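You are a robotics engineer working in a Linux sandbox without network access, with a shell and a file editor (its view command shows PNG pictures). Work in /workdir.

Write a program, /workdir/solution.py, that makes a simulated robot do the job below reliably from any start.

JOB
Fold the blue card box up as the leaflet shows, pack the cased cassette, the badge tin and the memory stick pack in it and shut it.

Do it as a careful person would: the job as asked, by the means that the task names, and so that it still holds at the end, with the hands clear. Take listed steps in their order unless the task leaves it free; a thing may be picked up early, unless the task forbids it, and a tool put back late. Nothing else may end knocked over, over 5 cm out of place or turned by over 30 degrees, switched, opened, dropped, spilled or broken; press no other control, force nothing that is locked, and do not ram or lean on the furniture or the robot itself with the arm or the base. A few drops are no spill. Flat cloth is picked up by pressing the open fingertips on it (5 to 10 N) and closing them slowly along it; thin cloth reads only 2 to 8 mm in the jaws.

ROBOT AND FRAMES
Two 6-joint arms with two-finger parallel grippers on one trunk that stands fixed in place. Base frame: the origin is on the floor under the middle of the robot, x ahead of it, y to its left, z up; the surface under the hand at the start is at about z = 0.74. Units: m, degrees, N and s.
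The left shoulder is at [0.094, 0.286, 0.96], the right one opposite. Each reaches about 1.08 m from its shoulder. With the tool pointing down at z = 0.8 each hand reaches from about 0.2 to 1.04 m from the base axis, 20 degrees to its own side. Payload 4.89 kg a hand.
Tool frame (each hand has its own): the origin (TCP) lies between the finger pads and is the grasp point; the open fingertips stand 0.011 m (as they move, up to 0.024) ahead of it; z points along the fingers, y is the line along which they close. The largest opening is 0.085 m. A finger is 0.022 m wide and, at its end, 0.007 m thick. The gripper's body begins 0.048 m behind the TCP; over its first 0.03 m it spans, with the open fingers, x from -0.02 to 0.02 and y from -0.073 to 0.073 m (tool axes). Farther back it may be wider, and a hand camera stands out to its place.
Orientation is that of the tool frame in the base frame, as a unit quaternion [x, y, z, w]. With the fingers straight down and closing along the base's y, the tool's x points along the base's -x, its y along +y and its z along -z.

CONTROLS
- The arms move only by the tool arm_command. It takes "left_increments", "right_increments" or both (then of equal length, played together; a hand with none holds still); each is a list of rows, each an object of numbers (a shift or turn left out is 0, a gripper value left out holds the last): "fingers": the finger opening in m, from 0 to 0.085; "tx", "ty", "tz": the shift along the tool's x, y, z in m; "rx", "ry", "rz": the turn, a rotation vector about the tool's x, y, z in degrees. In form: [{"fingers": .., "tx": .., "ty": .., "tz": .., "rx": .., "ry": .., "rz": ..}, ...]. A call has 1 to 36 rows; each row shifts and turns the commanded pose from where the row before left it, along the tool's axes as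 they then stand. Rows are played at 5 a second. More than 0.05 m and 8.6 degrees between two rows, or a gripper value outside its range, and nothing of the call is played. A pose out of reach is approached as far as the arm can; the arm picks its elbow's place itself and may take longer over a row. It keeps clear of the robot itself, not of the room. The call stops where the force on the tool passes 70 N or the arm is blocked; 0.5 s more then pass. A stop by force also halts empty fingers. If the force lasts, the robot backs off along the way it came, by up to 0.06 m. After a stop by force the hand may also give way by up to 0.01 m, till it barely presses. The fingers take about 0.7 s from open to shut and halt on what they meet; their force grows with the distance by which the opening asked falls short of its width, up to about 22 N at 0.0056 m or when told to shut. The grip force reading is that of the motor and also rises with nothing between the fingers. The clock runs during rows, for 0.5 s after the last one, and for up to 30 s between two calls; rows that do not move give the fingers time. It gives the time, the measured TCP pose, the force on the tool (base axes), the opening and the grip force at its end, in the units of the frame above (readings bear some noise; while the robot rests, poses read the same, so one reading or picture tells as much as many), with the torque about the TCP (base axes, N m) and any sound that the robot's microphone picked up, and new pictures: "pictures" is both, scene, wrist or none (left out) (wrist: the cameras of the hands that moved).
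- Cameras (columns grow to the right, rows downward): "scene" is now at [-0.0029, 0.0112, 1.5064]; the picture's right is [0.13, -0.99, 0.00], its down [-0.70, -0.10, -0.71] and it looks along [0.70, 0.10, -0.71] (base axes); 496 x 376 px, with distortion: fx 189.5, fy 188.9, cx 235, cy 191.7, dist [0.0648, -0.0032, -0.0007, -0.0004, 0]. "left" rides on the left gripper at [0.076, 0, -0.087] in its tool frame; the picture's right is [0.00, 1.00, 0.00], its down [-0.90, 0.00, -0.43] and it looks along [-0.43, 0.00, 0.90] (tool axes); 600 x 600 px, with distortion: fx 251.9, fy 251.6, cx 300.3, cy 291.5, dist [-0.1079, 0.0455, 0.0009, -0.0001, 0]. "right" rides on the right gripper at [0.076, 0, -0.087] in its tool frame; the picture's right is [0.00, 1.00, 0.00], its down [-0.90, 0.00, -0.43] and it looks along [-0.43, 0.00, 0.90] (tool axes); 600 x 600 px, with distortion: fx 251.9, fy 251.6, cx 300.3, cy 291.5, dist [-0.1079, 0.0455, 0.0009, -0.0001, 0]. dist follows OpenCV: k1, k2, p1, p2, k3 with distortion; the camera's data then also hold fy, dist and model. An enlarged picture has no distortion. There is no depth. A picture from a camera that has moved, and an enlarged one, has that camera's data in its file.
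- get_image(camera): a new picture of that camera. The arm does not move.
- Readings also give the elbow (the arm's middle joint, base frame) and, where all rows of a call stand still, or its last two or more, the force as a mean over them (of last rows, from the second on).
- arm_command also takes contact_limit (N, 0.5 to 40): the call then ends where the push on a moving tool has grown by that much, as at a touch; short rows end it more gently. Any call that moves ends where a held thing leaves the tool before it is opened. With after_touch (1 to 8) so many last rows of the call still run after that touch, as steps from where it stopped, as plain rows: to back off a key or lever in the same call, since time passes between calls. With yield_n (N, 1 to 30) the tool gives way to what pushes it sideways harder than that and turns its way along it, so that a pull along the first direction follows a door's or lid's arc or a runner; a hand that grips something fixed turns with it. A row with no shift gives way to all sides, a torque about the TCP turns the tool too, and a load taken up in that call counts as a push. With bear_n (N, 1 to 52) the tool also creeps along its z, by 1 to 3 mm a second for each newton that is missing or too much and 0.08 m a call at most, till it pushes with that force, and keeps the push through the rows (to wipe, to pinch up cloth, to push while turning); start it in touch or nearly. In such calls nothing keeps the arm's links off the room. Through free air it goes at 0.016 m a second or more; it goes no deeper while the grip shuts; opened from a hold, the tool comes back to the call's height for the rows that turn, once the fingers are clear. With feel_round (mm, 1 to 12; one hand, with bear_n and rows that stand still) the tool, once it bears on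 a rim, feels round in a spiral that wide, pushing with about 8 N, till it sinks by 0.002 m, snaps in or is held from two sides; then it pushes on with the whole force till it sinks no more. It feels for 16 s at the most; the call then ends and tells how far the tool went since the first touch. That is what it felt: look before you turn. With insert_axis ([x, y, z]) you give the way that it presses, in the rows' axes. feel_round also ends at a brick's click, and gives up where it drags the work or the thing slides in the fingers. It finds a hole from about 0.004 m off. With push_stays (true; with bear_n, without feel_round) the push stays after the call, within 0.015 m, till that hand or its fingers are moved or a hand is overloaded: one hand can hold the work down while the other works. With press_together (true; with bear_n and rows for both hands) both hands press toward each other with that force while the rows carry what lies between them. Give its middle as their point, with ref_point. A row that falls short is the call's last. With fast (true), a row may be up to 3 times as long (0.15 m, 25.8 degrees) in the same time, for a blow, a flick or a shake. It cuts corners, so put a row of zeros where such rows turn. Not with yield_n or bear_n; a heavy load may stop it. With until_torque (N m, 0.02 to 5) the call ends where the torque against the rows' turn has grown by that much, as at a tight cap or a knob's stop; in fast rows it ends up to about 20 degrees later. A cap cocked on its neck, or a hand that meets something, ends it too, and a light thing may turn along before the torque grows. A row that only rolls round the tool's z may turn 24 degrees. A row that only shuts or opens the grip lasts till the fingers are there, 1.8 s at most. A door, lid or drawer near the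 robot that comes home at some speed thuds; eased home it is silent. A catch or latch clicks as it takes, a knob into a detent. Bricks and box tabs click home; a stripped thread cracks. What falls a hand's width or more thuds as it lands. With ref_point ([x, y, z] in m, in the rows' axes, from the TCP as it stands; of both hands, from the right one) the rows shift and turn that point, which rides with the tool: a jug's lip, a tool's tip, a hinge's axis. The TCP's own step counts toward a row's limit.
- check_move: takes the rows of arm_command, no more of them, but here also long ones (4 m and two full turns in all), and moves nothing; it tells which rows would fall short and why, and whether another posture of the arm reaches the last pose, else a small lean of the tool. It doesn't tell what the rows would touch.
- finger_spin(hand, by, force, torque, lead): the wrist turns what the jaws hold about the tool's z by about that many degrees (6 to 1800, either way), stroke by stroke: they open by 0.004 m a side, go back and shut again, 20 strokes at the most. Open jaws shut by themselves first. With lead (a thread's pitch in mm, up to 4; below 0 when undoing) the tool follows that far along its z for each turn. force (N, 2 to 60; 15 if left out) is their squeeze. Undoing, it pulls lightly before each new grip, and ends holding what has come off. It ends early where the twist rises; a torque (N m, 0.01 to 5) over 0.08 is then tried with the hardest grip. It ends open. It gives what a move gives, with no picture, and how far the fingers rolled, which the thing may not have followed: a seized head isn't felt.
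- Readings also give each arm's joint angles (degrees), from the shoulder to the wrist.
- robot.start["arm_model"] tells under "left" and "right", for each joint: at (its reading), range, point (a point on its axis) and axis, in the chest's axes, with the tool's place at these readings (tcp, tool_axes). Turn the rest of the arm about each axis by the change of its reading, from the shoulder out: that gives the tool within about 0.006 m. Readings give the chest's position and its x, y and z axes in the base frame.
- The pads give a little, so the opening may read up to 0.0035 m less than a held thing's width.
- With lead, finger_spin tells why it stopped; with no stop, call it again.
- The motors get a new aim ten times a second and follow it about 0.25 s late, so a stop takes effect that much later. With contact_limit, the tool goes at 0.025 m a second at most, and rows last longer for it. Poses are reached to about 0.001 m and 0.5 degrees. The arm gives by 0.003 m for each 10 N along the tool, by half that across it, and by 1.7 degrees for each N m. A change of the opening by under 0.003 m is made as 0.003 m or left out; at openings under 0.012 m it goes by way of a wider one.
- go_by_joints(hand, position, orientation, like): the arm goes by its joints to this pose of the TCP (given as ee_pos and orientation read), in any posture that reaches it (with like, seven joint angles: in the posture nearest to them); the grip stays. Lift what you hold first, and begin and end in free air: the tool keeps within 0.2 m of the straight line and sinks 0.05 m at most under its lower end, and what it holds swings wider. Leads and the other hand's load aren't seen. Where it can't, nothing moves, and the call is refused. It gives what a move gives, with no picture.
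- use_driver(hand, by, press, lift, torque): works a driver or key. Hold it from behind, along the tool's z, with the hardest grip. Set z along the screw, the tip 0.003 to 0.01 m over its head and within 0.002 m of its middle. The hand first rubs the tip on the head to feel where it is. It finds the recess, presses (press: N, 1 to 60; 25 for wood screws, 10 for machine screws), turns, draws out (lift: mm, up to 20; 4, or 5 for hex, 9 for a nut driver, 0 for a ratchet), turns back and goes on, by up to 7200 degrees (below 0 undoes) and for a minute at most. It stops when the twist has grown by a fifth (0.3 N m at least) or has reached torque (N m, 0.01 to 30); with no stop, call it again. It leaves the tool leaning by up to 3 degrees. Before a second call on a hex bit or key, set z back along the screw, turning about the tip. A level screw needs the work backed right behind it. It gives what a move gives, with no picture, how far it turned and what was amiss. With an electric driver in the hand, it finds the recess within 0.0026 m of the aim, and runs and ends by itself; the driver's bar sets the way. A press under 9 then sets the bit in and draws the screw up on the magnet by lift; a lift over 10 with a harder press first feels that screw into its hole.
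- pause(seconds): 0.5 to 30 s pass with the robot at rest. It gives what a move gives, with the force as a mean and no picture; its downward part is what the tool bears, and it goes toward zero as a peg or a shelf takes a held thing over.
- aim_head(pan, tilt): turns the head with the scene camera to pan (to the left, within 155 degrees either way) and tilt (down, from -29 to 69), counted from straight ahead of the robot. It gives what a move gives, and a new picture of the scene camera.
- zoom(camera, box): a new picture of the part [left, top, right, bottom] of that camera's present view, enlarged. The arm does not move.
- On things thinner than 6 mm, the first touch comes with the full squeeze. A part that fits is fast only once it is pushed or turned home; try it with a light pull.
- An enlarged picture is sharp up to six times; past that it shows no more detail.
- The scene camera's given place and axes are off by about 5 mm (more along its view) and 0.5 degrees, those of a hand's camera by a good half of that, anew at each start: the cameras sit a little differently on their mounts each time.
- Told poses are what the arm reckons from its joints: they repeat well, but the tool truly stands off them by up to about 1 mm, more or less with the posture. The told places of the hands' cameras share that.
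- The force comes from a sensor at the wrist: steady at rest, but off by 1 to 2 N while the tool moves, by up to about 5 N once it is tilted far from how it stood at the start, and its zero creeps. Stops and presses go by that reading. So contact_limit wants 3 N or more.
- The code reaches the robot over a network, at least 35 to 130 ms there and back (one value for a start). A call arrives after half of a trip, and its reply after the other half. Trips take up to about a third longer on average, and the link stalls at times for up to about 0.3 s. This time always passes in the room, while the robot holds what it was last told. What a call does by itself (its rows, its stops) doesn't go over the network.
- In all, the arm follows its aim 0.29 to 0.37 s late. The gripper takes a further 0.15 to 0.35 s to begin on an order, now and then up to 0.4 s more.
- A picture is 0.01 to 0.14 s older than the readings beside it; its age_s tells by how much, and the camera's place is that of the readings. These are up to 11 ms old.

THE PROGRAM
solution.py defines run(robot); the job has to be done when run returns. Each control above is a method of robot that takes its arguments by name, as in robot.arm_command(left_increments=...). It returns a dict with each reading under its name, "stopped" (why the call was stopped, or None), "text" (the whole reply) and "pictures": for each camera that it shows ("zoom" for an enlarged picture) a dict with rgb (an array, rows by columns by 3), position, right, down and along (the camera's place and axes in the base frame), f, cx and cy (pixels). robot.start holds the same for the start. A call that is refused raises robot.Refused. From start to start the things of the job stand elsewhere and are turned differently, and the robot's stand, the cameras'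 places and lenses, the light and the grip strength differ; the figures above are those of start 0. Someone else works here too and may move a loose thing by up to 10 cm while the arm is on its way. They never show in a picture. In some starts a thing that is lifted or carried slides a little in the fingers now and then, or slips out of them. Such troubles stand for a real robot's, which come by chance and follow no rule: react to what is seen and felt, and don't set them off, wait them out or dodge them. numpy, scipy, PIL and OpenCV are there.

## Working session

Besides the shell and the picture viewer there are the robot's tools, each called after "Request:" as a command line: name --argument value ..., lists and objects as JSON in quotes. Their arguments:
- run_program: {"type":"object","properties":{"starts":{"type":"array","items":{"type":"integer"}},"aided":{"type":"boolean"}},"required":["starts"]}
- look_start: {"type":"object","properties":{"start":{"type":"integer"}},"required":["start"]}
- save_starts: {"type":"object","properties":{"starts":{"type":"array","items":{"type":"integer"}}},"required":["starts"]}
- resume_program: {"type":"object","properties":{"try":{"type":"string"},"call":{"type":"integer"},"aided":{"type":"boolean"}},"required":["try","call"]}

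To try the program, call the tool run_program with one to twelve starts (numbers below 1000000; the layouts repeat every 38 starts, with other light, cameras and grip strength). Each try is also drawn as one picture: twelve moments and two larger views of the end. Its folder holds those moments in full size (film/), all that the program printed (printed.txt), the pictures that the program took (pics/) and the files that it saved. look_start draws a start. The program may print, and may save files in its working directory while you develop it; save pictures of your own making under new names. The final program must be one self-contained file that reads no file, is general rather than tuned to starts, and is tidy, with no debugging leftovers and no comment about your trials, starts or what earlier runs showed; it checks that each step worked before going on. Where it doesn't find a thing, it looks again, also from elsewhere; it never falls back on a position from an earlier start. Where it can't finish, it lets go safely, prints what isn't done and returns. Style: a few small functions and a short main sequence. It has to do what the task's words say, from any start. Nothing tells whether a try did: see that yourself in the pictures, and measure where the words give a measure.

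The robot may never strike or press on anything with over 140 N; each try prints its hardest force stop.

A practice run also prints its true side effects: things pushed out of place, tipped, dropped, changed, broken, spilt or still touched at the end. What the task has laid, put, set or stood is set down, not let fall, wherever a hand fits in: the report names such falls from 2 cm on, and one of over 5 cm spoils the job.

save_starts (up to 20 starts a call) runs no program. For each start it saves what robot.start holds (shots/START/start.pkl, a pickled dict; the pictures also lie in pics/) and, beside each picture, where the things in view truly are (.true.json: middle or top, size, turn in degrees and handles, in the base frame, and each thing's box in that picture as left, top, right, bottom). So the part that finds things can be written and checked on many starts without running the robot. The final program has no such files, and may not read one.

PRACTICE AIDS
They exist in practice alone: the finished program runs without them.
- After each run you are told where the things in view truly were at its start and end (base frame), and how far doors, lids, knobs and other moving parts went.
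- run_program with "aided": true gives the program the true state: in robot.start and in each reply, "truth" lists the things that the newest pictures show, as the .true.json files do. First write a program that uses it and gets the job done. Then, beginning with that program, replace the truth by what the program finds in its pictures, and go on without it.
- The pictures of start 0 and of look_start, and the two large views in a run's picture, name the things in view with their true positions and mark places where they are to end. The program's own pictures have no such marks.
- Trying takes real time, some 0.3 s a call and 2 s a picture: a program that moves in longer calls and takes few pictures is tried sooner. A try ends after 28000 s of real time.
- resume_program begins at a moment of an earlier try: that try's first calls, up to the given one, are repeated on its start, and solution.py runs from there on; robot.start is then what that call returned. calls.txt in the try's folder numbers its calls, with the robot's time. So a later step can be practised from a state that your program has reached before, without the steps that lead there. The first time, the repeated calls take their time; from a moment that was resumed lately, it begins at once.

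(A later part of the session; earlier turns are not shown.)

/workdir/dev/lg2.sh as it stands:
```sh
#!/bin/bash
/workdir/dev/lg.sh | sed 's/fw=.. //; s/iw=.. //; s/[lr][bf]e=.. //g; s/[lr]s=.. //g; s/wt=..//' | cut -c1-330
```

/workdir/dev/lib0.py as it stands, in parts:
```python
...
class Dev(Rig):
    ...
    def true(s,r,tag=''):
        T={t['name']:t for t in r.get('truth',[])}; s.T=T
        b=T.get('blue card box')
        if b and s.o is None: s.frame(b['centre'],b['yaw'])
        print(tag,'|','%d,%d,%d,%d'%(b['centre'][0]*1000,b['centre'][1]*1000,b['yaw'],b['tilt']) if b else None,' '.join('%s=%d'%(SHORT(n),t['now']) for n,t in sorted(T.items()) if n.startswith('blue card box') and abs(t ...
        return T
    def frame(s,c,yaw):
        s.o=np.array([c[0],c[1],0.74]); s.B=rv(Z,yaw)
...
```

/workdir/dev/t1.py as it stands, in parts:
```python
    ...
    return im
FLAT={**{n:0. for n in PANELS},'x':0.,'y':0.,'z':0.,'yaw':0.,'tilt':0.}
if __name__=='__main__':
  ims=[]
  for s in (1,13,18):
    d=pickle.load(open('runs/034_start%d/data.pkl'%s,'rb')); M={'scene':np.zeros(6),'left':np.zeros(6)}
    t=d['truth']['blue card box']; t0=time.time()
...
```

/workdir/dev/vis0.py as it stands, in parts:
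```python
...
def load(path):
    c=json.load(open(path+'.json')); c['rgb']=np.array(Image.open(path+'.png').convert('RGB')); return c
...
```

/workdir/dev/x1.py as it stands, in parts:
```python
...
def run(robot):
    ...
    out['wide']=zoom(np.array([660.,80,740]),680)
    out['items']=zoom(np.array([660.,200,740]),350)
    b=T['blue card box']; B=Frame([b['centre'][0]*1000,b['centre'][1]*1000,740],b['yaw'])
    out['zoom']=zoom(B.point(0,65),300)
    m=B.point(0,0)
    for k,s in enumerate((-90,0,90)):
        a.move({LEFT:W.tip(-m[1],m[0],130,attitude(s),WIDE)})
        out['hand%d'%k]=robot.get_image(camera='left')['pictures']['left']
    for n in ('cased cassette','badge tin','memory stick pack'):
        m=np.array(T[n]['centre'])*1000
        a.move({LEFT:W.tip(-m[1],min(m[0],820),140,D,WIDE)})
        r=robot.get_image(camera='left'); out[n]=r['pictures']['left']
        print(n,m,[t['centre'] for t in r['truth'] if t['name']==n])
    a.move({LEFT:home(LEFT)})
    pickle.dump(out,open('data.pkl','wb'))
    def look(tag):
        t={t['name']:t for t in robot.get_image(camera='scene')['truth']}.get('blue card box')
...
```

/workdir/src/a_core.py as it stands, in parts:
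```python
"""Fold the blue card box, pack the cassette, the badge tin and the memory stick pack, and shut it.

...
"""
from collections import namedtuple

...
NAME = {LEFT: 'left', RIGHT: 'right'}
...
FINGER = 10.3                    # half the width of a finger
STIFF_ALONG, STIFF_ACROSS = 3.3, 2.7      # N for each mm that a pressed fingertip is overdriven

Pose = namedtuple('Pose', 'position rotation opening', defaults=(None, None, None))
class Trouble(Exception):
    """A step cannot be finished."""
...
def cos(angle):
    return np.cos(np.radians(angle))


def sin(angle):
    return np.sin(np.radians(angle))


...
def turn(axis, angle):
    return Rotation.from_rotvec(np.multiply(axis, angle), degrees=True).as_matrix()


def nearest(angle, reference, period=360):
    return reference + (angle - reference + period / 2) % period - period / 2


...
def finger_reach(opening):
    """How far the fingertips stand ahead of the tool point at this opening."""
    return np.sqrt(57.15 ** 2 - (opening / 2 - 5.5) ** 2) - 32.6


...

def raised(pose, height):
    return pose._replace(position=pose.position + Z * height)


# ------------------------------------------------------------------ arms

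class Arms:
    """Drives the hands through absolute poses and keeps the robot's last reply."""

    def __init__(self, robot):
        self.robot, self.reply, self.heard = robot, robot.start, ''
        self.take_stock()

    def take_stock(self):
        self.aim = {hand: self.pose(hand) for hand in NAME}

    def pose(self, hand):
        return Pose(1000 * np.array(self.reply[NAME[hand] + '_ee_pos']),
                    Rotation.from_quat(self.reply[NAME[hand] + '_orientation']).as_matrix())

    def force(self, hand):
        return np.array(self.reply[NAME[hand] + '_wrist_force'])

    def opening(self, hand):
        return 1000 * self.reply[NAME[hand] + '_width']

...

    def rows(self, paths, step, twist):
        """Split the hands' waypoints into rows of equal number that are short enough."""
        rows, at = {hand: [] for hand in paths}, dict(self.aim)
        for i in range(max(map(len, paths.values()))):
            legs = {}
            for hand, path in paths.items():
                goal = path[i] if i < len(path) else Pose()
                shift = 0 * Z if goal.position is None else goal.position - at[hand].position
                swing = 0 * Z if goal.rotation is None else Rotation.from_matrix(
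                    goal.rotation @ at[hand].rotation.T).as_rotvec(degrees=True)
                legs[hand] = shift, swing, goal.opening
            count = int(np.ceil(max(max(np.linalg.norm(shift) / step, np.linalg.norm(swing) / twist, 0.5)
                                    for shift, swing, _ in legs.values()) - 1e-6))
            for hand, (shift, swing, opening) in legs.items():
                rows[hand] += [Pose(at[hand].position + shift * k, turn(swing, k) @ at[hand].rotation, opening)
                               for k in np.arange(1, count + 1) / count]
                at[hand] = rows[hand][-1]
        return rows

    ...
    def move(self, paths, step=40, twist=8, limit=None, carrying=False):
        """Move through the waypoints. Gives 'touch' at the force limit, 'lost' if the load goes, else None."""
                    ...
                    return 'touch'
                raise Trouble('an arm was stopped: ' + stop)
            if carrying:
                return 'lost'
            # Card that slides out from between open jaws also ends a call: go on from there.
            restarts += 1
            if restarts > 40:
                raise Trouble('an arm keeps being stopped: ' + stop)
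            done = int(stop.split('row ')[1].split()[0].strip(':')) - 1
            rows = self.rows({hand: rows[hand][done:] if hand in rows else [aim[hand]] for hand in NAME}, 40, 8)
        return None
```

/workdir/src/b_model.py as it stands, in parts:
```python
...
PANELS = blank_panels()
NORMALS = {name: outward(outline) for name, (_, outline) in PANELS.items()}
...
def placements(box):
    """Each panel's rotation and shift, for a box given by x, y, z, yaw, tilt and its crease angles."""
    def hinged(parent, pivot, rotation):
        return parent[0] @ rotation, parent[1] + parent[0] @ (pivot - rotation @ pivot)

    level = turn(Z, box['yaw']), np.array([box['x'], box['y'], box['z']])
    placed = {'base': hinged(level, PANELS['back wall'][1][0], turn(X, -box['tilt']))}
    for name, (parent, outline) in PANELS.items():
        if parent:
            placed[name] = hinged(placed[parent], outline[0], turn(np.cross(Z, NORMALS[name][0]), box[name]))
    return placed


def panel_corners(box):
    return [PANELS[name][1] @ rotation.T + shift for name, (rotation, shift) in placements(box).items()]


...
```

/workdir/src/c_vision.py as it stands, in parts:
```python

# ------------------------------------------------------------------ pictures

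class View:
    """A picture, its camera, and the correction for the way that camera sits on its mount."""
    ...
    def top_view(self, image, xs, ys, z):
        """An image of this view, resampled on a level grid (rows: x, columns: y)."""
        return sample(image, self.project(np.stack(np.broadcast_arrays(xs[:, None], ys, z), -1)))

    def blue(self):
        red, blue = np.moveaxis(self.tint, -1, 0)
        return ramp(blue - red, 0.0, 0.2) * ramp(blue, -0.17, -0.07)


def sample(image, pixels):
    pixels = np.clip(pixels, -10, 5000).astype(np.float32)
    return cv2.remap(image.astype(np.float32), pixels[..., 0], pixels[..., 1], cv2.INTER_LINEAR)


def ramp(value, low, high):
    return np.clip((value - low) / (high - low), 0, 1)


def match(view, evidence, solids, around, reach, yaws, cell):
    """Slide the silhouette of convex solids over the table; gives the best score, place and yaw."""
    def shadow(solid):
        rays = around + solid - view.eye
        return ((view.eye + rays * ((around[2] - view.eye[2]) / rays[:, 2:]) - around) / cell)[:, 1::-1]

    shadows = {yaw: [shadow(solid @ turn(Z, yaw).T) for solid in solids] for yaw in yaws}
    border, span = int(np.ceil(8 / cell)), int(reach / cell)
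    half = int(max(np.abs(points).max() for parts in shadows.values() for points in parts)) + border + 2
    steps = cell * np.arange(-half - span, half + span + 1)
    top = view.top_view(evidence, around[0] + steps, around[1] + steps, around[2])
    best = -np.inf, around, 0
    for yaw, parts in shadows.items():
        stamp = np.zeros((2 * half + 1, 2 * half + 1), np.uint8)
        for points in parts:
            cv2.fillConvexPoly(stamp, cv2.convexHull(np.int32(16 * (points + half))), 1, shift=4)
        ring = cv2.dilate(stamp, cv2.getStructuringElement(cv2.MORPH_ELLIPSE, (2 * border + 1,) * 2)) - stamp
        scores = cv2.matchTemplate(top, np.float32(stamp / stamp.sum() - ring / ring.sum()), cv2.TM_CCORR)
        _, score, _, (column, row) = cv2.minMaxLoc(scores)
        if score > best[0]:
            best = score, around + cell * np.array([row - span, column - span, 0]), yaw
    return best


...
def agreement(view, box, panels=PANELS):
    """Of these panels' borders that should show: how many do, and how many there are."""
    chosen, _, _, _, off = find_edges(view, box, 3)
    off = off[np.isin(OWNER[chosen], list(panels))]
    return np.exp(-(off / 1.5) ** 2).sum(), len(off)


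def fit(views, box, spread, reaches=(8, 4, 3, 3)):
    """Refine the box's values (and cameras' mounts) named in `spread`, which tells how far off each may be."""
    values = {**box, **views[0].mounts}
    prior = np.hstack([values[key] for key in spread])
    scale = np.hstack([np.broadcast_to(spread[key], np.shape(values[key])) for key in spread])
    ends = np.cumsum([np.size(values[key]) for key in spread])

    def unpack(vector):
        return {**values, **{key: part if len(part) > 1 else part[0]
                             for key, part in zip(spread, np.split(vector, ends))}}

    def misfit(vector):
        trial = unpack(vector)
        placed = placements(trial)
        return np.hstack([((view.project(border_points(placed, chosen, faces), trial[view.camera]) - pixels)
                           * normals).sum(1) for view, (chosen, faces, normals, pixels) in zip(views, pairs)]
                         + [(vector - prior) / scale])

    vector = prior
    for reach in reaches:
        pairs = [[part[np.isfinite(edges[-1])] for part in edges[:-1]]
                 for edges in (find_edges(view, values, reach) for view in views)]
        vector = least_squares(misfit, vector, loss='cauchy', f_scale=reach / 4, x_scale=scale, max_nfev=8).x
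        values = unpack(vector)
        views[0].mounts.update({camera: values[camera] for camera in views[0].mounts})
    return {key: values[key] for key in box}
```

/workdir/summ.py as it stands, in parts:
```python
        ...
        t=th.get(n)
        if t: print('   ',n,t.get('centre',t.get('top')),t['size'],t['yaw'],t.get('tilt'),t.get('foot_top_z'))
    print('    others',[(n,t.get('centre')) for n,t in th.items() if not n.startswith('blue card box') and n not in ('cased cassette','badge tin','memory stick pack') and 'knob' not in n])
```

View /workdir/pics/m.png

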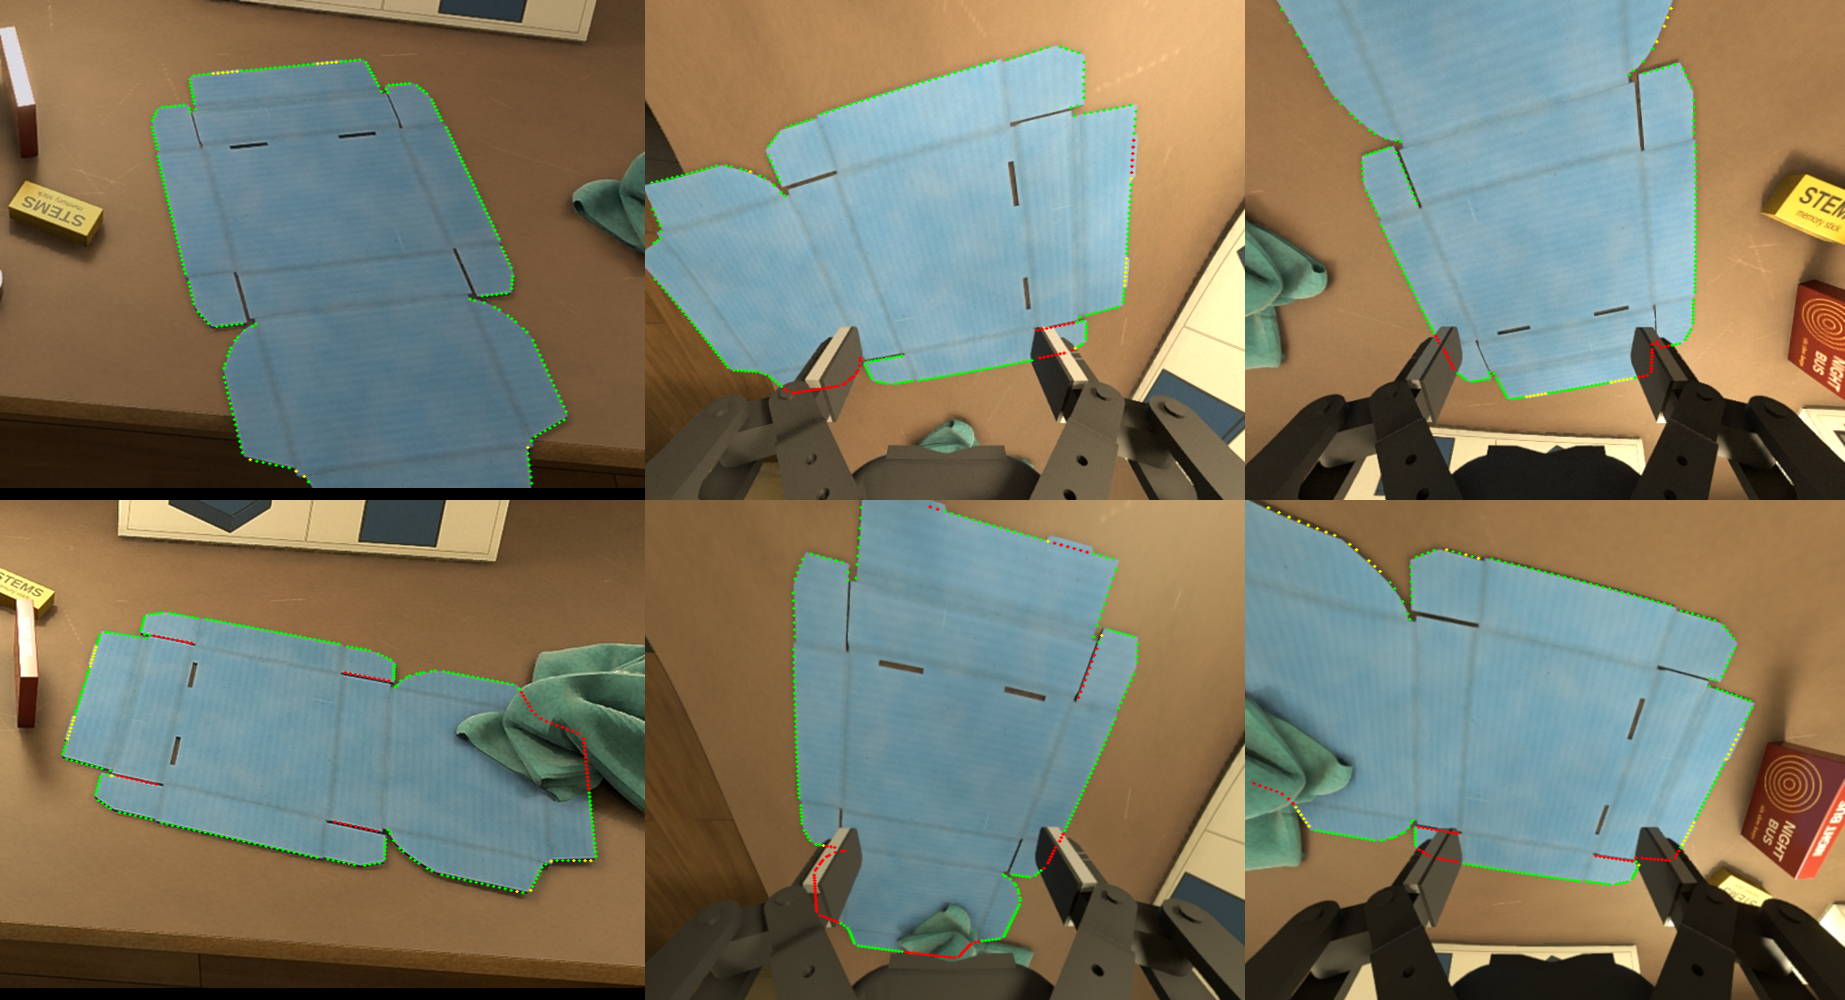

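```bash
cd /workdir; cat > dev/t2.py <<'E'
exec(open('dev/t1.py').read().split("if __name__")[0])
M={'scene':np.zeros(6),'left':np.zeros(6)}
ims=[]
for s in range(20):
    v=View(pickle.load(open('shots/%d/start.pkl'%s,'rb'))['pictures']['scene'],'scene',M)
    xs,ys=np.arange(340,600,1.),np.arange(-400,400,10.)
    top=np.log(v.top_view(v.rgb,xs,ys,740.)+6); pr=np.median(top,1); g=np.linalg.norm(pr[4:]-pr[:-4],axis=1)
    im=np.full((160,260,3),255,np.uint8); im[:40]=np.exp(pr)[None].clip(0,255)
    cv2.polylines(im,[np.int32(np.c_[np.arange(len(g))+2,159-g*200])],False,(0,0,0))
    for e in (419,469,519): cv2.line(im,(e-340,40),(e-340,60),(255,0,0))
    cv2.putText(im,str(s),(230,70),0,.5,(0,0,255)); ims.append(im)
for s in (1,13,18):
  for k in ('items','zoom'):
    v=View(pickle.load(open('runs/034_start%d/data.pkl'%s,'rb'))[k],'scene',M)
    ys=np.arange(-100,400,10.) if k=='items' else np.arange(-400,100,10.)
    top=np.log(v.top_view(v.rgb,xs,ys,740.)+6); pr=np.median(top,1); g=np.linalg.norm(pr[4:]-pr[:-4],axis=1)
    im=np.full((160,260,3),255,np.uint8); im[:40]=np.exp(pr)[None].clip(0,255)
    cv2.polylines(im,[np.int32(np.c_[np.arange(len(g))+2,159-g*100])],False,(0,0,0))
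    for e in (419,469,519): cv2.line(im,(e-340,40),(e-340,60),(255,0,0))
    cv2.putText(im,'%d'%s,(230,70),0,.5,(0,0,255)); ims.append(im)
ims+=[ims[0]*0]*(-len(ims)%6)
Image.fromarray(np.vstack([np.hstack(ims[i:i+6]) for i in range(0,len(ims),6)])).save('pics/m.png')
# tints
for s in (1,13,18):
    d=pickle.load(open('runs/034_start%d/data.pkl'%s,'rb'))
    for n in ('cased cassette','badge tin','memory stick pack'):
        t=d['truth'][n]; c=np.array(t['centre'])*1000; c[2]=t['foot_top_z'][1]*1000
        for k,cam in (('items','scene'),(n,'left')):
            v=View(d[k],cam,M); st=np.arange(-80,81,2.)
            tb=np.median(v.top_view(v.tint,c[0]+st,c[1]+st,740.).reshape(-1,2),0); tl=np.median(v.top_view(v.rgb,c[0]+st,c[1]+st,740.).reshape(-1,3),0)
            st=np.arange(-4,4.1,1); a=np.median(v.top_view(v.tint,c[0]+st,c[1]+st,c[2]).reshape(-1,2),0)
            print(s,n[:6],cam,'table %.2f %.2f'%tuple(tb),tl.round(),'item d %.2f %.2f'%tuple(a-tb),np.median(v.top_view(v.rgb,c[0]+st,c[1]+st,c[2]).reshape(-1,3),0).round())
E
python3 dev/t2.py
```

```text
1 cased  scene table 0.24 -0.34 [150. 118.  81.] item d 0.02 0.06 [154. 118.  85.]
1 cased  left table 0.25 -0.38 [199. 151. 100.] item d -0.19 0.26 [253. 235. 208.]
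1 badge  scene table 0.26 -0.36 [128.  97.  66.] item d -0.18 0.22 [154. 143. 124.]
1 badge  left table 0.26 -0.40 [173. 132.  87.] item d -0.19 0.23 [195. 182. 153.]
1 memory scene table 0.24 -0.35 [142. 111.  76.] item d -0.11 -0.12 [182. 160.  99.]
1 memory left table 0.26 -0.40 [192. 147.  96.] item d -0.23 -0.23 [248. 242. 128.]
13 cased  scene table 0.21 -0.36 [174. 147. 100.] item d -0.05 0.12 [240. 204. 160.]
13 cased  left table 0.22 -0.38 [151. 123.  82.] item d 0.06 0.21 [221. 170. 140.]
13 badge  scene table 0.22 -0.38 [170. 136.  91.] item d -0.16 0.18 [206. 195. 159.]
13 badge  left table 0.22 -0.40 [163. 127.  82.] item d -0.18 0.24 [184. 174. 148.]
13 memory scene table 0.23 -0.41 [186. 146.  96.] item d -0.17 -0.13 [222. 207. 120.]
13 memory left table 0.21 -0.39 [198. 159. 106.] item d -0.17 -0.02 [237. 227. 150.]
18 cased  scene table 0.28 -0.35 [176. 132.  91.] item d -0.16 0.26 [252. 222. 202.]
18 cased  left table 0.31 -0.43 [200. 145.  91.] item d -0.21 0.23 [254. 229. 187.]
18 badge  scene table 0.27 -0.34 [154. 117.  82.] item d -0.18 0.18 [183. 168. 143.]
18 badge  left table 0.31 -0.43 [156. 112.  71.] item d -0.19 0.23 [168. 147. 118.]
18 memory scene table 0.24 -0.33 [173. 136.  96.] item d -0.14 -0.17 [245. 219. 130.]
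18 memory left table 0.30 -0.44 [179. 131.  81.] item d -0.17 -0.28 [249. 216. 103.]
```

View /workdir/pics/m.png

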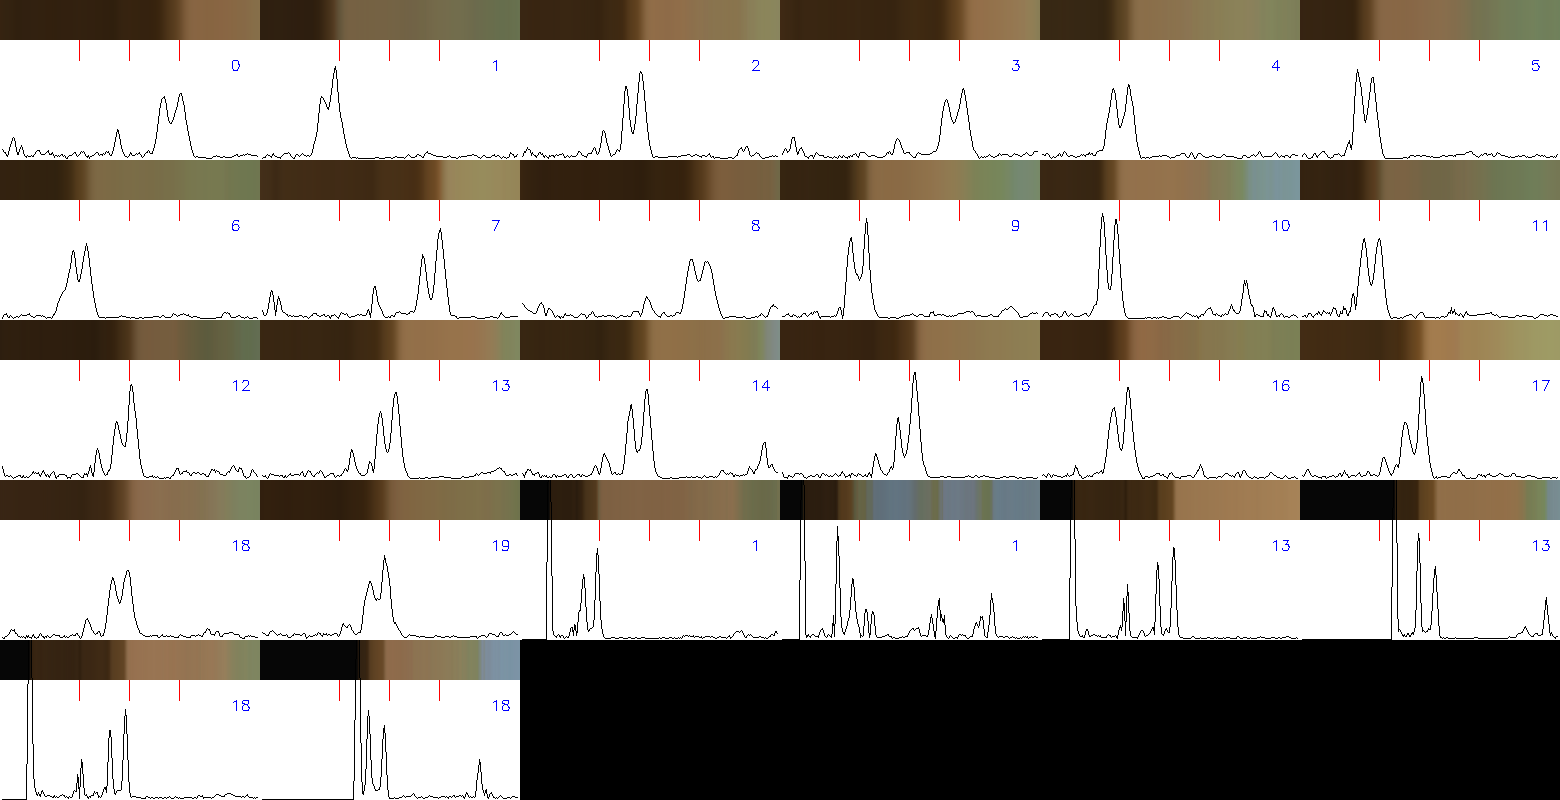

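```bash
cd /workdir; cat > dev/t3.py <<'E'
exec(open('dev/t1.py').read().split("if __name__")[0])
M={'scene':np.zeros(6),'left':np.zeros(6)}
def off_table(v,around):
    st=np.arange(-150,151,4.)
    top=v.top_view(v.tint,around[0]+st,around[1]+st,around[2]).reshape(-1,2)
    tint=np.median(top[(top[:,0]>0.1)&(top[:,0]<0.45)&(top[:,1]<-0.2)],0)
    w=np.float32(np.linalg.norm(v.tint-tint,axis=2)<0.13)[...,None]
    blur=lambda a:cv2.GaussianBlur(a,(0,0),25).reshape(a.shape)
    return v.tint-(blur(v.tint*w)+1e-3*tint)/(blur(w)+1e-3)
rows=[]
for s in (1,13,18):
    d=pickle.load(open('runs/034_start%d/data.pkl'%s,'rb')); row=[]
    for n in ('cased cassette','badge tin','memory stick pack'):
        t=d['truth'][n]; c=np.array(t['centre'])*1000
        for k,cam in (('items','scene'),(n,'left')):
            v=View(d[k],cam,M); D=off_table(v,np.array([*c[:2],740.])); st=np.arange(90,-90,-1.25)
            a=v.top_view(v.rgb,c[0]+st,c[1]+st,c[2]); D=v.top_view(D,c[0]+st,c[1]+st,c[2])
            b=np.dstack([128+D[...,0]*500,128+0*D[...,0],128+D[...,1]*500]); m=np.linalg.norm(D,axis=2)
            row.append(np.hstack([a,b]).clip(0,255).astype(np.uint8))
    rows.append(np.hstack(row))
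Image.fromarray(np.vstack(rows)).save('pics/m.png')
E
python3 dev/t3.py
```

```text
(no output)
```

View /workdir/pics/m.png

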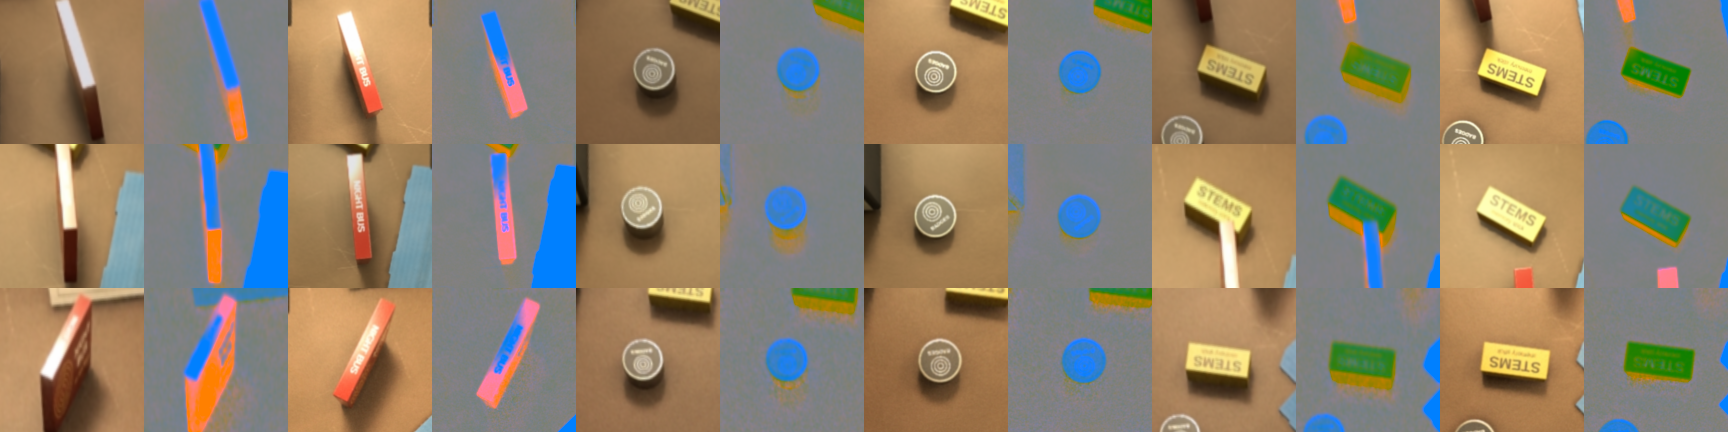

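```bash
cd /workdir/runs; cut -c1-200 018_start17/log.txt | grep -v "^hold\|^push\|^pinch" | sed 's/L\[[^ ]*//; s/R\[[^ ]*//' | grep "=" | cut -c1-110; echo; sed 's/[lr][bf]e=.. //g' 023_start17/log.txt | cut -c1-170; echo; sed 's/[lr][bf]e=.. //g' 025_start17/log.txt | cut -c1-170
```

```text
over | ([0.679, -0.098, 0.741], -88.0, 0) rbe=-11 rfe=-11 rs=140
held | ([0.679, -0.098, 0.741], -88.0, 0) rbe=-21 rfe=-21 rs=143
free | ([0.679, -0.098, 0.741], -88.0, 0) rbe=-9 rfe=-9 rs=85
slid | ([0.603, -0.115, 0.742], -90.0, 0) rbe=-9 rfe=-9 rs=85
over | ([0.604, -0.116, 0.741], -90.0, 0) lbe=-13 lfe=-13 ls=141 rbe=-9 rfe=-9 rs=85
held | ([0.605, -0.116, 0.741], -90.0, 0) lbe=-24 lfe=-24 ls=144 rbe=-9 rfe=-9 rs=85
free | ([0.604, -0.115, 0.741], -90.0, 0) lbe=-11 lfe=-11 ls=86 rbe=-9 rfe=-9 rs=85
ears | ([0.605, -0.116, 0.741], -90.0, 0) lbe=-11 lfe=-11 ls=86 rbe=88 rfe=89 rs=77
nudge | ([0.605, -0.116, 0.741], -90.0, 0) lbe=-11 lfe=-11 ls=86 rbe=88 rfe=89 rs=92
free | ([0.605, -0.116, 0.741], -90.0, 0) lbe=-11 lfe=-11 ls=86 rbe=88 rfe=89 rs=86
ears | ([0.605, -0.116, 0.741], -90.0, 0) lbe=89 lfe=89 ls=78 rbe=85 rfe=89 rs=85
nudge | ([0.605, -0.116, 0.741], -90.0, 0) lbe=89 lfe=89 ls=92 rbe=85 rfe=89 rs=85
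free | ([0.605, -0.116, 0.741], -90.0, 0) lbe=89 lfe=89 ls=86 rbe=85 rfe=89 rs=85

 | 605,-116,-90,0 ls=86 rs=85
hold L[-41,-166,-37]F[-1,-1,0]w0 R[39,-115,2]F[4,-10,43]w0
60 L[-41,-156,27]F[1,-3,-3]w0 R[39,-115,3]F[4,-8,43]w0  | 606,-116,-90,0 iw=59 ls=86 rs=85 wt=5 
94 L[-41,-136,34]F[-3,-7,-1]w0 R[39,-113,3]F[3,-3,41]w0  | 608,-118,-91,0 iw=82 ls=86 rs=85 wt=5 
back L[-41,-168,7]F[-0,-0,0]w0 R[39,-113,3]F[4,-4,40]w0  | 608,-118,-91,0 iw=45 ls=86 rs=85 wt=1 
160 L[-41,-109,15]F[0,-3,3]w0 R[9,-19,4]F[1,-7,30]w0  | 609,-118,-91,0 iw=142 ls=86 rs=85 wt=8 
rest L[-41,-182,30]F[0,-0,-0]w0 R[9,-19,4]F[1,-6,30]w0  | 609,-118,-91,0 fw=1 iw=83 ls=86 rs=85 wt=1 
pinch L[-41,-183,29]F[-0,-0,-0]w0 R[96,1,14]F[-1,-1,1]w3
slid L[-41,-147,29]F[0,-0,0]w0 R[96,-0,14]F[0,0,0]w3
slid | 574,-114,-90,0 iw=83 ls=86 rs=86 wt=1
hold L[-1,-146,-15]F[-1,-0,0]w0 R[19,56,4]F[1,-8,35]w0
60 L[-1,-105,28]F[-0,-3,-2]w0 R[19,58,4]F[0,-1,33]w0  | 576,-114,-90,0 fw=62 iw=83 ls=86 rs=86 
90 L[-1,-84,36]F[0,-2,-1]w0 R[19,58,5]F[-0,-1,33]w0  | 576,-114,-90,0 fw=90 iw=83 ls=86 rs=86 
rest L[-1,-138,112]F[0,-0,-0]w0 R[19,58,4]F[0,-2,34]w0  | 576,-114,-90,0 fw=50 iw=83 ls=86 rs=86 
upright L[-16,-44,45]F[-0,-2,-2]w71 R[19,56,4]F[-0,-2,34]w0  | 576,-114,-90,0 fw=85 iw=83 ls=86 rs=86 
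ready L[-16,-57,47]F[0,-1,0]w45 R[19,57,4]F[-1,-1,33]w0  | 577,-114,-91,0 fw=86 iw=85 ls=86 rs=85 wt=1 
-20 L[-15,-59,34]F[0,-2,2]w42 R[19,57,5]F[-0,-1,33]w0  | 577,-114,-91,0 fw=84 iw=105 ls=86 rs=85 wt=3 
   stopped: stopped in row 7 (left hand): the held thing left the tool; the commanded pose is now the measured o
-40 L[-15,-61,25]F[-1,-0,3]w32 R[19,58,4]F[-3,2,36]w0  | 578,-114,-91,0 fw=87 iw=124 ls=86 rs=86 wt=5 
   stopped: stopped in row 7 (left hand): the held thing left the tool; the commanded pose is now the measured o
-60 L[-15,-64,21]F[0,3,5]w24 R[19,58,4]F[-3,-1,36]w0  | 578,-114,-91,0 fw=90 iw=134 ls=88 rs=88 wt=11 
-70 L[-15,-66,20]F[-1,5,7]w21 R[19,58,4]F[-3,-2,36]w0  | 578,-114,-91,0 fw=90 iw=133 ls=88 rs=88 wt=19 
-80 L[-15,-69,17]F[-1,5,5]w16 R[19,58,4]F[-3,-2,36]w0  | 578,-114,-91,0 fw=90 iw=128 ls=88 rs=88 wt=35 
shut L[-15,-72,14]F[0,6,2]w10 R[19,58,4]F[-3,-2,37]w0  | 577,-114,-90,0 fw=90 iw=123 ls=89 rs=89 wt=54 
open L[-15,-70,12]F[1,2,2]w31 R[19,58,4]F[-3,-2,36]w0  | 577,-114,-90,0 fw=89 iw=120 ls=89 rs=89 wt=38 

 | 577,-114,-90,0 fw=90 iw=123 ls=89 rs=89 wt=54
over L[-15,-74,14]F[-0,1,3]w9 R[66,-73,74]F[1,-2,-1]w0  | 576,-114,-90,0 fw=90 iw=121 ls=89 rs=89 wt=58 
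52 L[-15,-74,14]F[-1,-1,5]w9 R[65,-73,56]F[0,-2,2]w0  | 576,-114,-90,0 fw=90 iw=120 ls=89 rs=89 wt=58 
48 L[-15,-74,14]F[1,0,3]w9 R[65,-73,56]F[0,-4,10]w0  | 576,-114,-90,0 fw=90 iw=120 ls=89 rs=89 wt=59 
44 L[-15,-74,14]F[0,1,3]w9 R[65,-73,56]F[-0,-6,22]w0  | 576,-114,-90,0 fw=90 iw=119 ls=89 rs=89 wt=59 
40 L[-15,-74,14]F[1,1,4]w9 R[65,-73,56]F[-1,-8,31]w0  | 576,-114,-90,0 fw=90 iw=119 ls=89 rs=89 wt=60 
36 L[-15,-74,14]F[2,2,3]w9 R[66,-72,55]F[-1,-8,40]w0  | 576,-114,-90,0 fw=90 iw=118 ls=89 rs=89 wt=60 
32 L[-15,-74,14]F[2,3,2]w9 R[66,-72,55]F[-2,-9,52]w0  | 576,-114,-90,0 fw=90 iw=117 ls=89 rs=89 wt=61 
open L[-14,-74,13]F[0,0,0]w35 R[66,-70,52]F[-1,-4,43]w0 heard: click, click heard: click, click  | 576,-114,-90,0 fw=90 iw=87 ls=89 rs=89 wt=93 
clear L[-200,-72,148]F[0,-0,0]w35 R[65,-72,104]F[2,-2,-1]w0  | 575,-114,-90,0 fw=89 iw=87 ls=89 rs=89 wt=91 
```

```bash
cd /workdir/src; python3 - <<'E'
import re
s=open('a_core.py').read()
s=s.replace("STIFF_ALONG, STIFF_ACROSS = 3.3, 2.7      # N for each mm that a pressed fingertip is overdriven\n","STIFFNESS = 3.3                  # N for each mm that a pressing hand is overdriven, at the most\n")
s=s.replace('''    def rows(self, paths''','''    def push(self, hand, pose, way, force):
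        """From the free pose where the hand is, on to `pose`, and along `way` until it pushes with this force."""
        zero, depth = self.force(hand), 0
        for _ in range(6):
            missing = force + (self.force(hand) - zero) @ way
            if missing < 0.07 * force:
                break
            depth += min(missing / STIFFNESS, 26 - depth)
            self.move({hand: pose._replace(position=pose.position + way * depth)}, step=3)
        return missing < 0.3 * force

    def press(self, hand, pose, force):
        """Come down on what lies under `pose` and bear on it."""
        self.move({hand: raised(pose, 9)})
        if not self.push(hand, pose, -Z, force):
            raise Trouble('nothing was felt under the %s hand' % NAME[hand])

    def lift(self, hand, height, step=15):
        """Raise the fingertips to a height in the base frame."""
        rise = height - self.aim[hand].position[2] - self.aim[hand].rotation[2, 2] * finger_reach(self.opening(hand))
        if rise > 1:
            self.move({hand: raised(self.aim[hand], rise)._replace(opening=None)}, step=step)

    def rows(self, paths''')
s=s.replace('''            self.take_stock()
            if 'held thing left' not in stop:
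                if limit:
                    return 'touch'
                raise Trouble('an arm was stopped: ' + stop)
''','''            done = int(re.search(r'row (\\d+)|$', stop)[1] or 1) - 1
            self.take_stock()
            if "row's line" in stop:
                for hand, poses in now.items():
                    self.aim[hand] = abreast(self.aim[hand], ([aim[hand]] + poses)[done], poses[done])
                return 'touch'
            if 'held thing left' not in stop:
                raise Trouble('an arm was stopped: ' + stop)
''')
s=s.replace("            done = int(stop.split('row ')[1].split()[0].strip(':')) - 1\n","")
s=s.replace('''def raised(pose, height):
    return pose._replace(position=pose.position + Z * height)
''','''def raised(pose, height):
    return pose._replace(position=pose.position + Z * height)


def abreast(pose, start, end):
    """The pose on the line from start to end that is nearest to this one."""
    way = end.position - start.position
    share = (pose.position - start.position) @ way / (way @ way + 1e-9)
    swing = Rotation.from_matrix(end.rotation @ start.rotation.T).as_rotvec(degrees=True)
    return Pose(start.position + share * way, turn(swing, np.clip(share, -1, 1)) @ start.rotation)
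''')
s=s.replace("from collections import namedtuple","import re\nfrom collections import namedtuple")
open('a_core.py','w').write(s)
s=open('b_model.py').read()
s=s.replace('''    """Each panel's rotation and shift, for a box given by x, y, z, yaw, tilt and its crease angles."""''','''    """Each panel's rotation and shift, for a box given by x, y, z, yaw and its crease angles.

    'base' is the tray's tilt about the back crease; like 'back wall' it counts from the table.
    """''')
s=s.replace("turn(X, -box['tilt']))}","turn(X, -box['base']))}")
s=s.replace("            placed[name] = hinged(placed[parent], outline[0], turn(np.cross(Z, NORMALS[name][0]), box[name]))","            placed[name] = hinged(level if name == 'back wall' else placed[parent], outline[0],\n                                  turn(np.cross(Z, NORMALS[name][0]), box[name]))")
s=s.replace('''def panel_corners(box):''','''def carried_by(name):
    """A panel and those that swing with it."""
    return [name] + [other for child, (parent, _) in PANELS.items()
                     if parent == name and child != 'back wall' for other in carried_by(child)]


def panel_corners(box):''')
open('b_model.py','w').write(s)
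s=open('c_vision.py').read()
s=s.replace('''        return ramp(blue - red, 0.0, 0.2) * ramp(blue, -0.17, -0.07)
''','''        return ramp(blue - red, 0.0, 0.2) * ramp(blue, -0.17, -0.07)

    def off_table(self, table_tint):
        """How much redder and how much bluer each pixel is than the table around it."""
        def blur(image):
            small = cv2.resize(image, None, fx=0.2, fy=0.2, interpolation=cv2.INTER_AREA)
            return cv2.resize(cv2.GaussianBlur(small, (0, 0), 5), image.shape[1::-1]).reshape(image.shape)

        for _ in range(2):
            table = np.float32(np.linalg.norm(self.tint - table_tint, axis=2) < 0.13)[..., None]
            table_tint = (blur(self.tint * table) + 1e-3 * table_tint) / (blur(table) + 1e-3)
        return np.moveaxis(self.tint - table_tint, -1, 0)
''')
s=s.replace('''def match(view, evidence, solids, around, reach, yaws, cell):
    """Slide the silhouette of convex solids over the table; gives the best score, place and yaw."""''','''def match(view, evidence, solids, around, reach, yaws, cell):
    """Slide the silhouette of convex solids over the table; gives the best score, place and yaw.

    `evidence` has two layers: what should fill the silhouette, and what should not lie round it.
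    """''')
s=s.replace("np.float32(stamp / stamp.sum() - ring / ring.sum())","np.dstack([stamp / stamp.sum(), ring / -float(ring.sum())]).astype(np.float32)")
s=s.replace("        scores = cv2.matchTemplate(top, np.dstack([stamp / stamp.sum(), ring / -float(ring.sum())]).astype(np.float32), cv2.TM_CCORR)\n","        kernel = np.dstack([stamp / stamp.sum(), -(ring / ring.sum())]).astype(np.float32)\n        scores = cv2.matchTemplate(top, kernel, cv2.TM_CCORR)\n")
s=s.replace('''def fit(views''','''def best_angle(view, box, name):
    """The angle of a crease at which the panels that it carries agree best with the picture."""
    def score(angle):
        shown, due = agreement(view, {**box, name: angle}, carried_by(name))
        return shown / (due + 10) - abs(angle - box[name]) / 1000

    return max(np.arange(-15.0, 126, 1.5), key=score)


def fit(views''')
s+='''

# The things to pack, each with the ways it may lie: length, width (between the jaws) and height.
CASSETTE, TIN, PACK = 'cased cassette', 'badge tin', 'memory stick pack'
STANCES = {CASSETTE: [(109, 17, 70), (109, 70, 17)], TIN: [(51, 51, 18)], PACK: [(78, 34, 17), (78, 17, 34)]}
Thing = namedtuple('Thing', 'score name size place yaw')


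def thing_evidence(view, name, table_tint):
    """Where a thing's colours show: the cassette red, or white in glare; the tin grey; the pack yellow."""
    redder, bluer = view.off_table(table_tint)
    other = 1 - ramp(np.minimum(-redder - 0.3, bluer + 1), 0.1, 0.2)
    foreign = ramp(np.hypot(redder, bluer), 0.08, 0.16) * other
    pale = ramp(bluer, 0.06, 0.14) * other
    if name == CASSETTE:
        own = np.maximum(ramp(redder, 0.1, 0.2), pale * ramp(view.rgb[..., 0], 130, 170))
    elif name == TIN:
        own = pale * ramp(-redder, 0.04, 0.1)
    else:
        own = ramp(-redder, 0.04, 0.1) * ramp(-0.5 * redder - bluer, 0, 0.06) * other
    return np.dstack([own, np.maximum(own, foreign / 2)])


def thing_solid(name, size):
    """What shows in a thing's colours: all of the cassette, the top of the others."""
    length, width, height = size
    if name == TIN:
        return np.array([(length / 2 * cos(a), width / 2 * sin(a), height) for a in range(0, 360, 15)])
    return np.array([(u * length / 2, v * width / 2, z) for u in (-1, 1) for v in (-1, 1)
                     for z in ((0, height) if name == CASSETTE else (height,))])


def find_thing(view, name, table_tint, places, reach, fine):
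    """The best match of a thing near each of these places, the best of them first."""
    evidence, found = thing_evidence(view, name, table_tint), []
    for size in STANCES[name]:
        solids = [thing_solid(name, size)]
        for place in places:
            score, place, yaw = match(view, evidence, solids, place, reach, [0] if name == TIN else range(0, 180, 10), 3)
            for span in (6, 2, 1) if fine else ():
                yaws = [0] if name == TIN else yaw + np.arange(-span, span + 1)
                score, place, yaw = match(view, evidence, solids, place, 6 + span, yaws, 0.75)
            found.append(Thing(score, name, size, place, nearest(yaw, -10, 180)))
    return sorted(found, key=lambda thing: -thing.score)
'''
open('c_vision.py','w').write(s)
E
cd /workdir; sed -i "s/,'tilt':0.}/}/" dev/t1.py; cat > dev/t4.py <<'E'
exec(open('dev/t1.py').read().split("if __name__")[0])
M={'scene':np.zeros(6),'left':np.zeros(6)}
def tint(v):
    top=v.top_view(v.tint,np.arange(520,900,5.),np.arange(-300,300,5.),740.).reshape(-1,2); return np.median(top[(top[:,0]>0)&(top[:,1]<-0.15)],0)
sh=lambda t,c:'%.2f%s(%.0f,%.0f,%.0f)'%(t.score,'' if t.size==STANCES[t.name][0] else 'F',*(t.place-c)[:2],t.yaw)
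for s in (1,13,18):
    d=pickle.load(open('runs/034_start%d/data.pkl'%s,'rb'))
    for n in STANCES:
        t=d['truth'][n]; c=np.array([*t['centre'][:2],.74])*1000; v=View(d['wide'],'scene',M); T=tint(v); t0=time.time()
        F=find_thing(v,n,T,[np.array([x,y,740.]) for x in (540,700,860) for y in range(-200,700,160)],85,False); t1=time.time()
        G=find_thing(View(d['items'],'scene',M),n,T,[F[0].place],25,True); t2=time.time()
        H=find_thing(View(d[n],'left',M),n,T,[F[0].place],25,True)
        print(s,n[:5],round(nearest(t['yaw'],-10,180)),*[sh(f,c) for f in F[:4]],'|',*[sh(f,c) for f in G],'|',*[sh(f,c) for f in H],'%.1f %.1f'%(t1-t0,t2-t1))
for s in range(20):
    v=View(pickle.load(open('shots/%d/start.pkl'%s,'rb'))['pictures']['scene'],'scene',M); T=tint(v); o=[]
    tr={t['name']:t for t in __import__('json').load(open('shots/%d/pics/000_scene.true.json'%s))['things']}
    for n in STANCES:
        if n not in tr: continue
        c=np.array([*tr[n]['centre'][:2],.74])*1000
        F=find_thing(v,n,T,[np.array([x,y,740.]) for x in (540,700,860) for y in range(-200,700,160)],85,False)
        ok=[f for f in F if np.linalg.norm(f.place-c)<30]; bad=[f for f in F if np.linalg.norm(f.place-c)>60]
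        o.append('%s vs %s'%(sh(ok[0],c) if ok else None,sh(bad[0],c)))
    print(s,np.round(T,2).tolist().__repr__()[:0],'%.2f %.2f'%tuple(T),' | '.join(o))
E
python3 dev/t4.py
```

```text
1 cased 18 0.66(4,-11,20) 0.55F(1,475,0) 0.49(-17,424,-80) 0.45(50,1,20) | 0.79(1,-12,16) 0.21F(6,-14,40) | 0.87(-3,0,18) 0.32F(6,-3,41) 0.9 0.3
1 badge 70 0.75(-2,-9,0) 0.55(279,127,0) 0.40(266,124,0) 0.39(417,471,0) | 0.87(-2,-9,0) | 0.93(-2,1,0) 0.0 0.0
1 memor 70 0.60(0,-9,70) 0.38F(-6,-15,70) 0.21(13,-3,-50) 0.09F(0,293,60) | 0.64(-2,-10,70) 0.41F(-8,-14,71) | 0.82(-2,0,70) 0.52F(-1,-1,70) 0.7 0.1
13 cased 5 0.62F(36,564,-90) 0.53F(26,585,0) 0.53(5,11,10) 0.49(11,534,-80) | 0.64(4,533,-88) 0.61F(36,559,-90) | 0.00(51,578,-90) 0.00F(-14,514,-9) 0.9 0.3
13 badge -53 0.80(3,9,0) 0.51(208,109,0) 0.38(175,332,0) 0.33(193,-269,0) | 0.84(4,7,0) | 0.93(-2,2,0) 0.0 0.0
13 memor 61 0.61(6,10,60) 0.59(9,11,60) 0.49F(-6,7,60) 0.35F(0,11,60) | 0.68(5,8,63) 0.53F(-8,3,61) | 0.77(-2,2,61) 0.55F(-7,-4,61) 0.7 0.2
18 cased -26 0.63(-21,16,-30) 0.61F(-48,548,-90) 0.55F(-49,551,-80) 0.50F(0,13,0) | 0.77(-10,7,-26) 0.51F(-1,8,4) | 0.86(-3,-4,-27) 0.38F(2,1,-48) 0.9 0.3
18 badge -83 0.72(-3,6,0) 0.51(281,118,0) 0.40(85,-139,0) 0.35(254,338,0) | 0.87(-5,5,0) | 0.90(-3,-4,0) 0.0 0.0
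18 memor -97 0.71(-7,6,-100) 0.52F(-16,3,-100) 0.31F(-29,6,-90) 0.22(-29,-12,-10) | 0.75(-7,7,-98) 0.56F(-14,4,-98) | 0.78(-3,-4,-98) 0.56F(-1,-4,-97) 0.7 0.1
0  0.28 -0.42 0.52(13,17,-40) vs 0.36(-349,512,40) | 0.60(0,4,0) vs 0.44(208,218,0) | 0.36(3,7,-10) vs 0.32F(-57,-587,50)
1  0.24 -0.35 0.59(22,-5,20) vs 0.55F(7,478,0) | 0.71(1,-9,0) vs 0.52(279,130,0) | 0.53(3,-6,70) vs 0.13F(9,311,30)
2  0.24 -0.39 0.62(-2,6,0) vs 0.48F(8,549,-80) | 0.70(-6,3,0) vs 0.47(263,-12,0) | 0.55(-10,3,-90) vs 0.08F(-155,-522,70)
3  0.24 -0.40 0.46(10,-1,30) vs 0.52F(43,527,0) | 0.70(1,-1,0) vs 0.48(254,66,0) | 0.59(4,-1,-20) vs 0.12F(43,346,-100)
4  0.20 -0.38 None vs 0.56F(44,550,0) | 0.66(8,9,0) vs 0.48(355,253,0) | 0.68(10,12,10) vs 0.09F(-12,260,-90)
5  0.22 -0.35 0.70(-8,3,20) vs 0.53F(-68,559,0) | 0.77(-8,-2,0) vs 0.37(396,73,0) | 0.61(-9,1,-100) vs 0.11F(-52,318,-90)
6  0.21 -0.42 0.58(10,2,-20) vs 0.51(293,159,0) | 0.62(6,0,0) vs 0.50(278,241,0) | 0.43(9,0,-50) vs 0.06F(-70,277,-90)
7  0.28 -0.42 0.56F(13,18,-20) vs 0.46(43,471,0) | 0.75(-1,0,0) vs 0.50(276,108,0) | None vs 0.07F(-164,334,-100)
8  0.27 -0.41 None vs 0.30(50,35,-70) | 0.59(12,10,0) vs 0.48(332,167,0) | 0.11(17,14,50) vs 0.04F(-58,-541,60)
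9  0.22 -0.41 0.51(10,6,-10) vs 0.53F(37,531,0) | 0.70(4,0,0) vs 0.53(327,178,0) | 0.49(18,5,60) vs 0.15F(-191,379,-90)
10  0.20 -0.36 0.53(7,4,-30) vs 0.53(161,152,0) | 0.77(-3,-2,0) vs 0.50(242,128,0) | 0.70(-4,-1,-10) vs 0.14F(-68,268,-90)
11  0.23 -0.36 0.59(6,9,20) vs 0.52F(-45,559,0) | 0.62(-1,7,0) vs 0.51(286,158,0) | 0.60(-1,8,-20) vs 0.07F(-41,286,-80)
12  0.26 -0.39 0.71(4,5,-30) vs 0.54F(-39,539,0) | 0.64(3,2,0) vs 0.47(284,111,0) | 0.02(14,4,-50) vs 0.12F(87,324,60)
13  0.22 -0.38 0.63(8,8,10) vs 0.53F(42,564,-90) | 0.74(6,6,0) vs 0.50(208,109,0) | 0.53(9,10,60) vs 0.04F(-223,397,-100)
14  0.22 -0.43 0.61(0,-5,-10) vs 0.41(-31,480,-70) | 0.74(-1,-6,0) vs 0.41(90,344,0) | 0.47(-7,-6,-90) vs 0.14F(-73,495,20)
15  0.27 -0.41 0.66(9,-7,10) vs 0.50F(-34,596,10) | 0.72(5,-8,0) vs 0.41(83,128,0) | 0.71(8,-4,10) vs 0.12(26,379,70)
16  0.28 -0.41 0.72(15,-5,-20) vs 0.48(174,98,10) | 0.77(14,-6,0) vs 0.53(205,199,0) | 0.30(13,-3,-90) vs 0.02F(125,344,-70)
17  0.23 -0.42 0.67(3,2,20) vs 0.48(-43,219,-10) | 0.76(-4,5,0) vs 0.53(310,250,0) | 0.63(-7,4,20) vs 0.04F(14,-427,50)
18  0.25 -0.33 0.53(-15,10,-20) vs 0.56F(-49,572,0) | 0.70(0,6,0) vs 0.51(290,121,0) | 0.60(-1,6,-100) vs 0.17F(5,275,60)
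19  0.28 -0.43 0.69(-6,6,-30) vs 0.48F(73,630,-90) | 0.69(-1,6,0) vs 0.51(226,124,0) | 0.68(-5,11,20) vs 0.11F(-126,-441,50)
```

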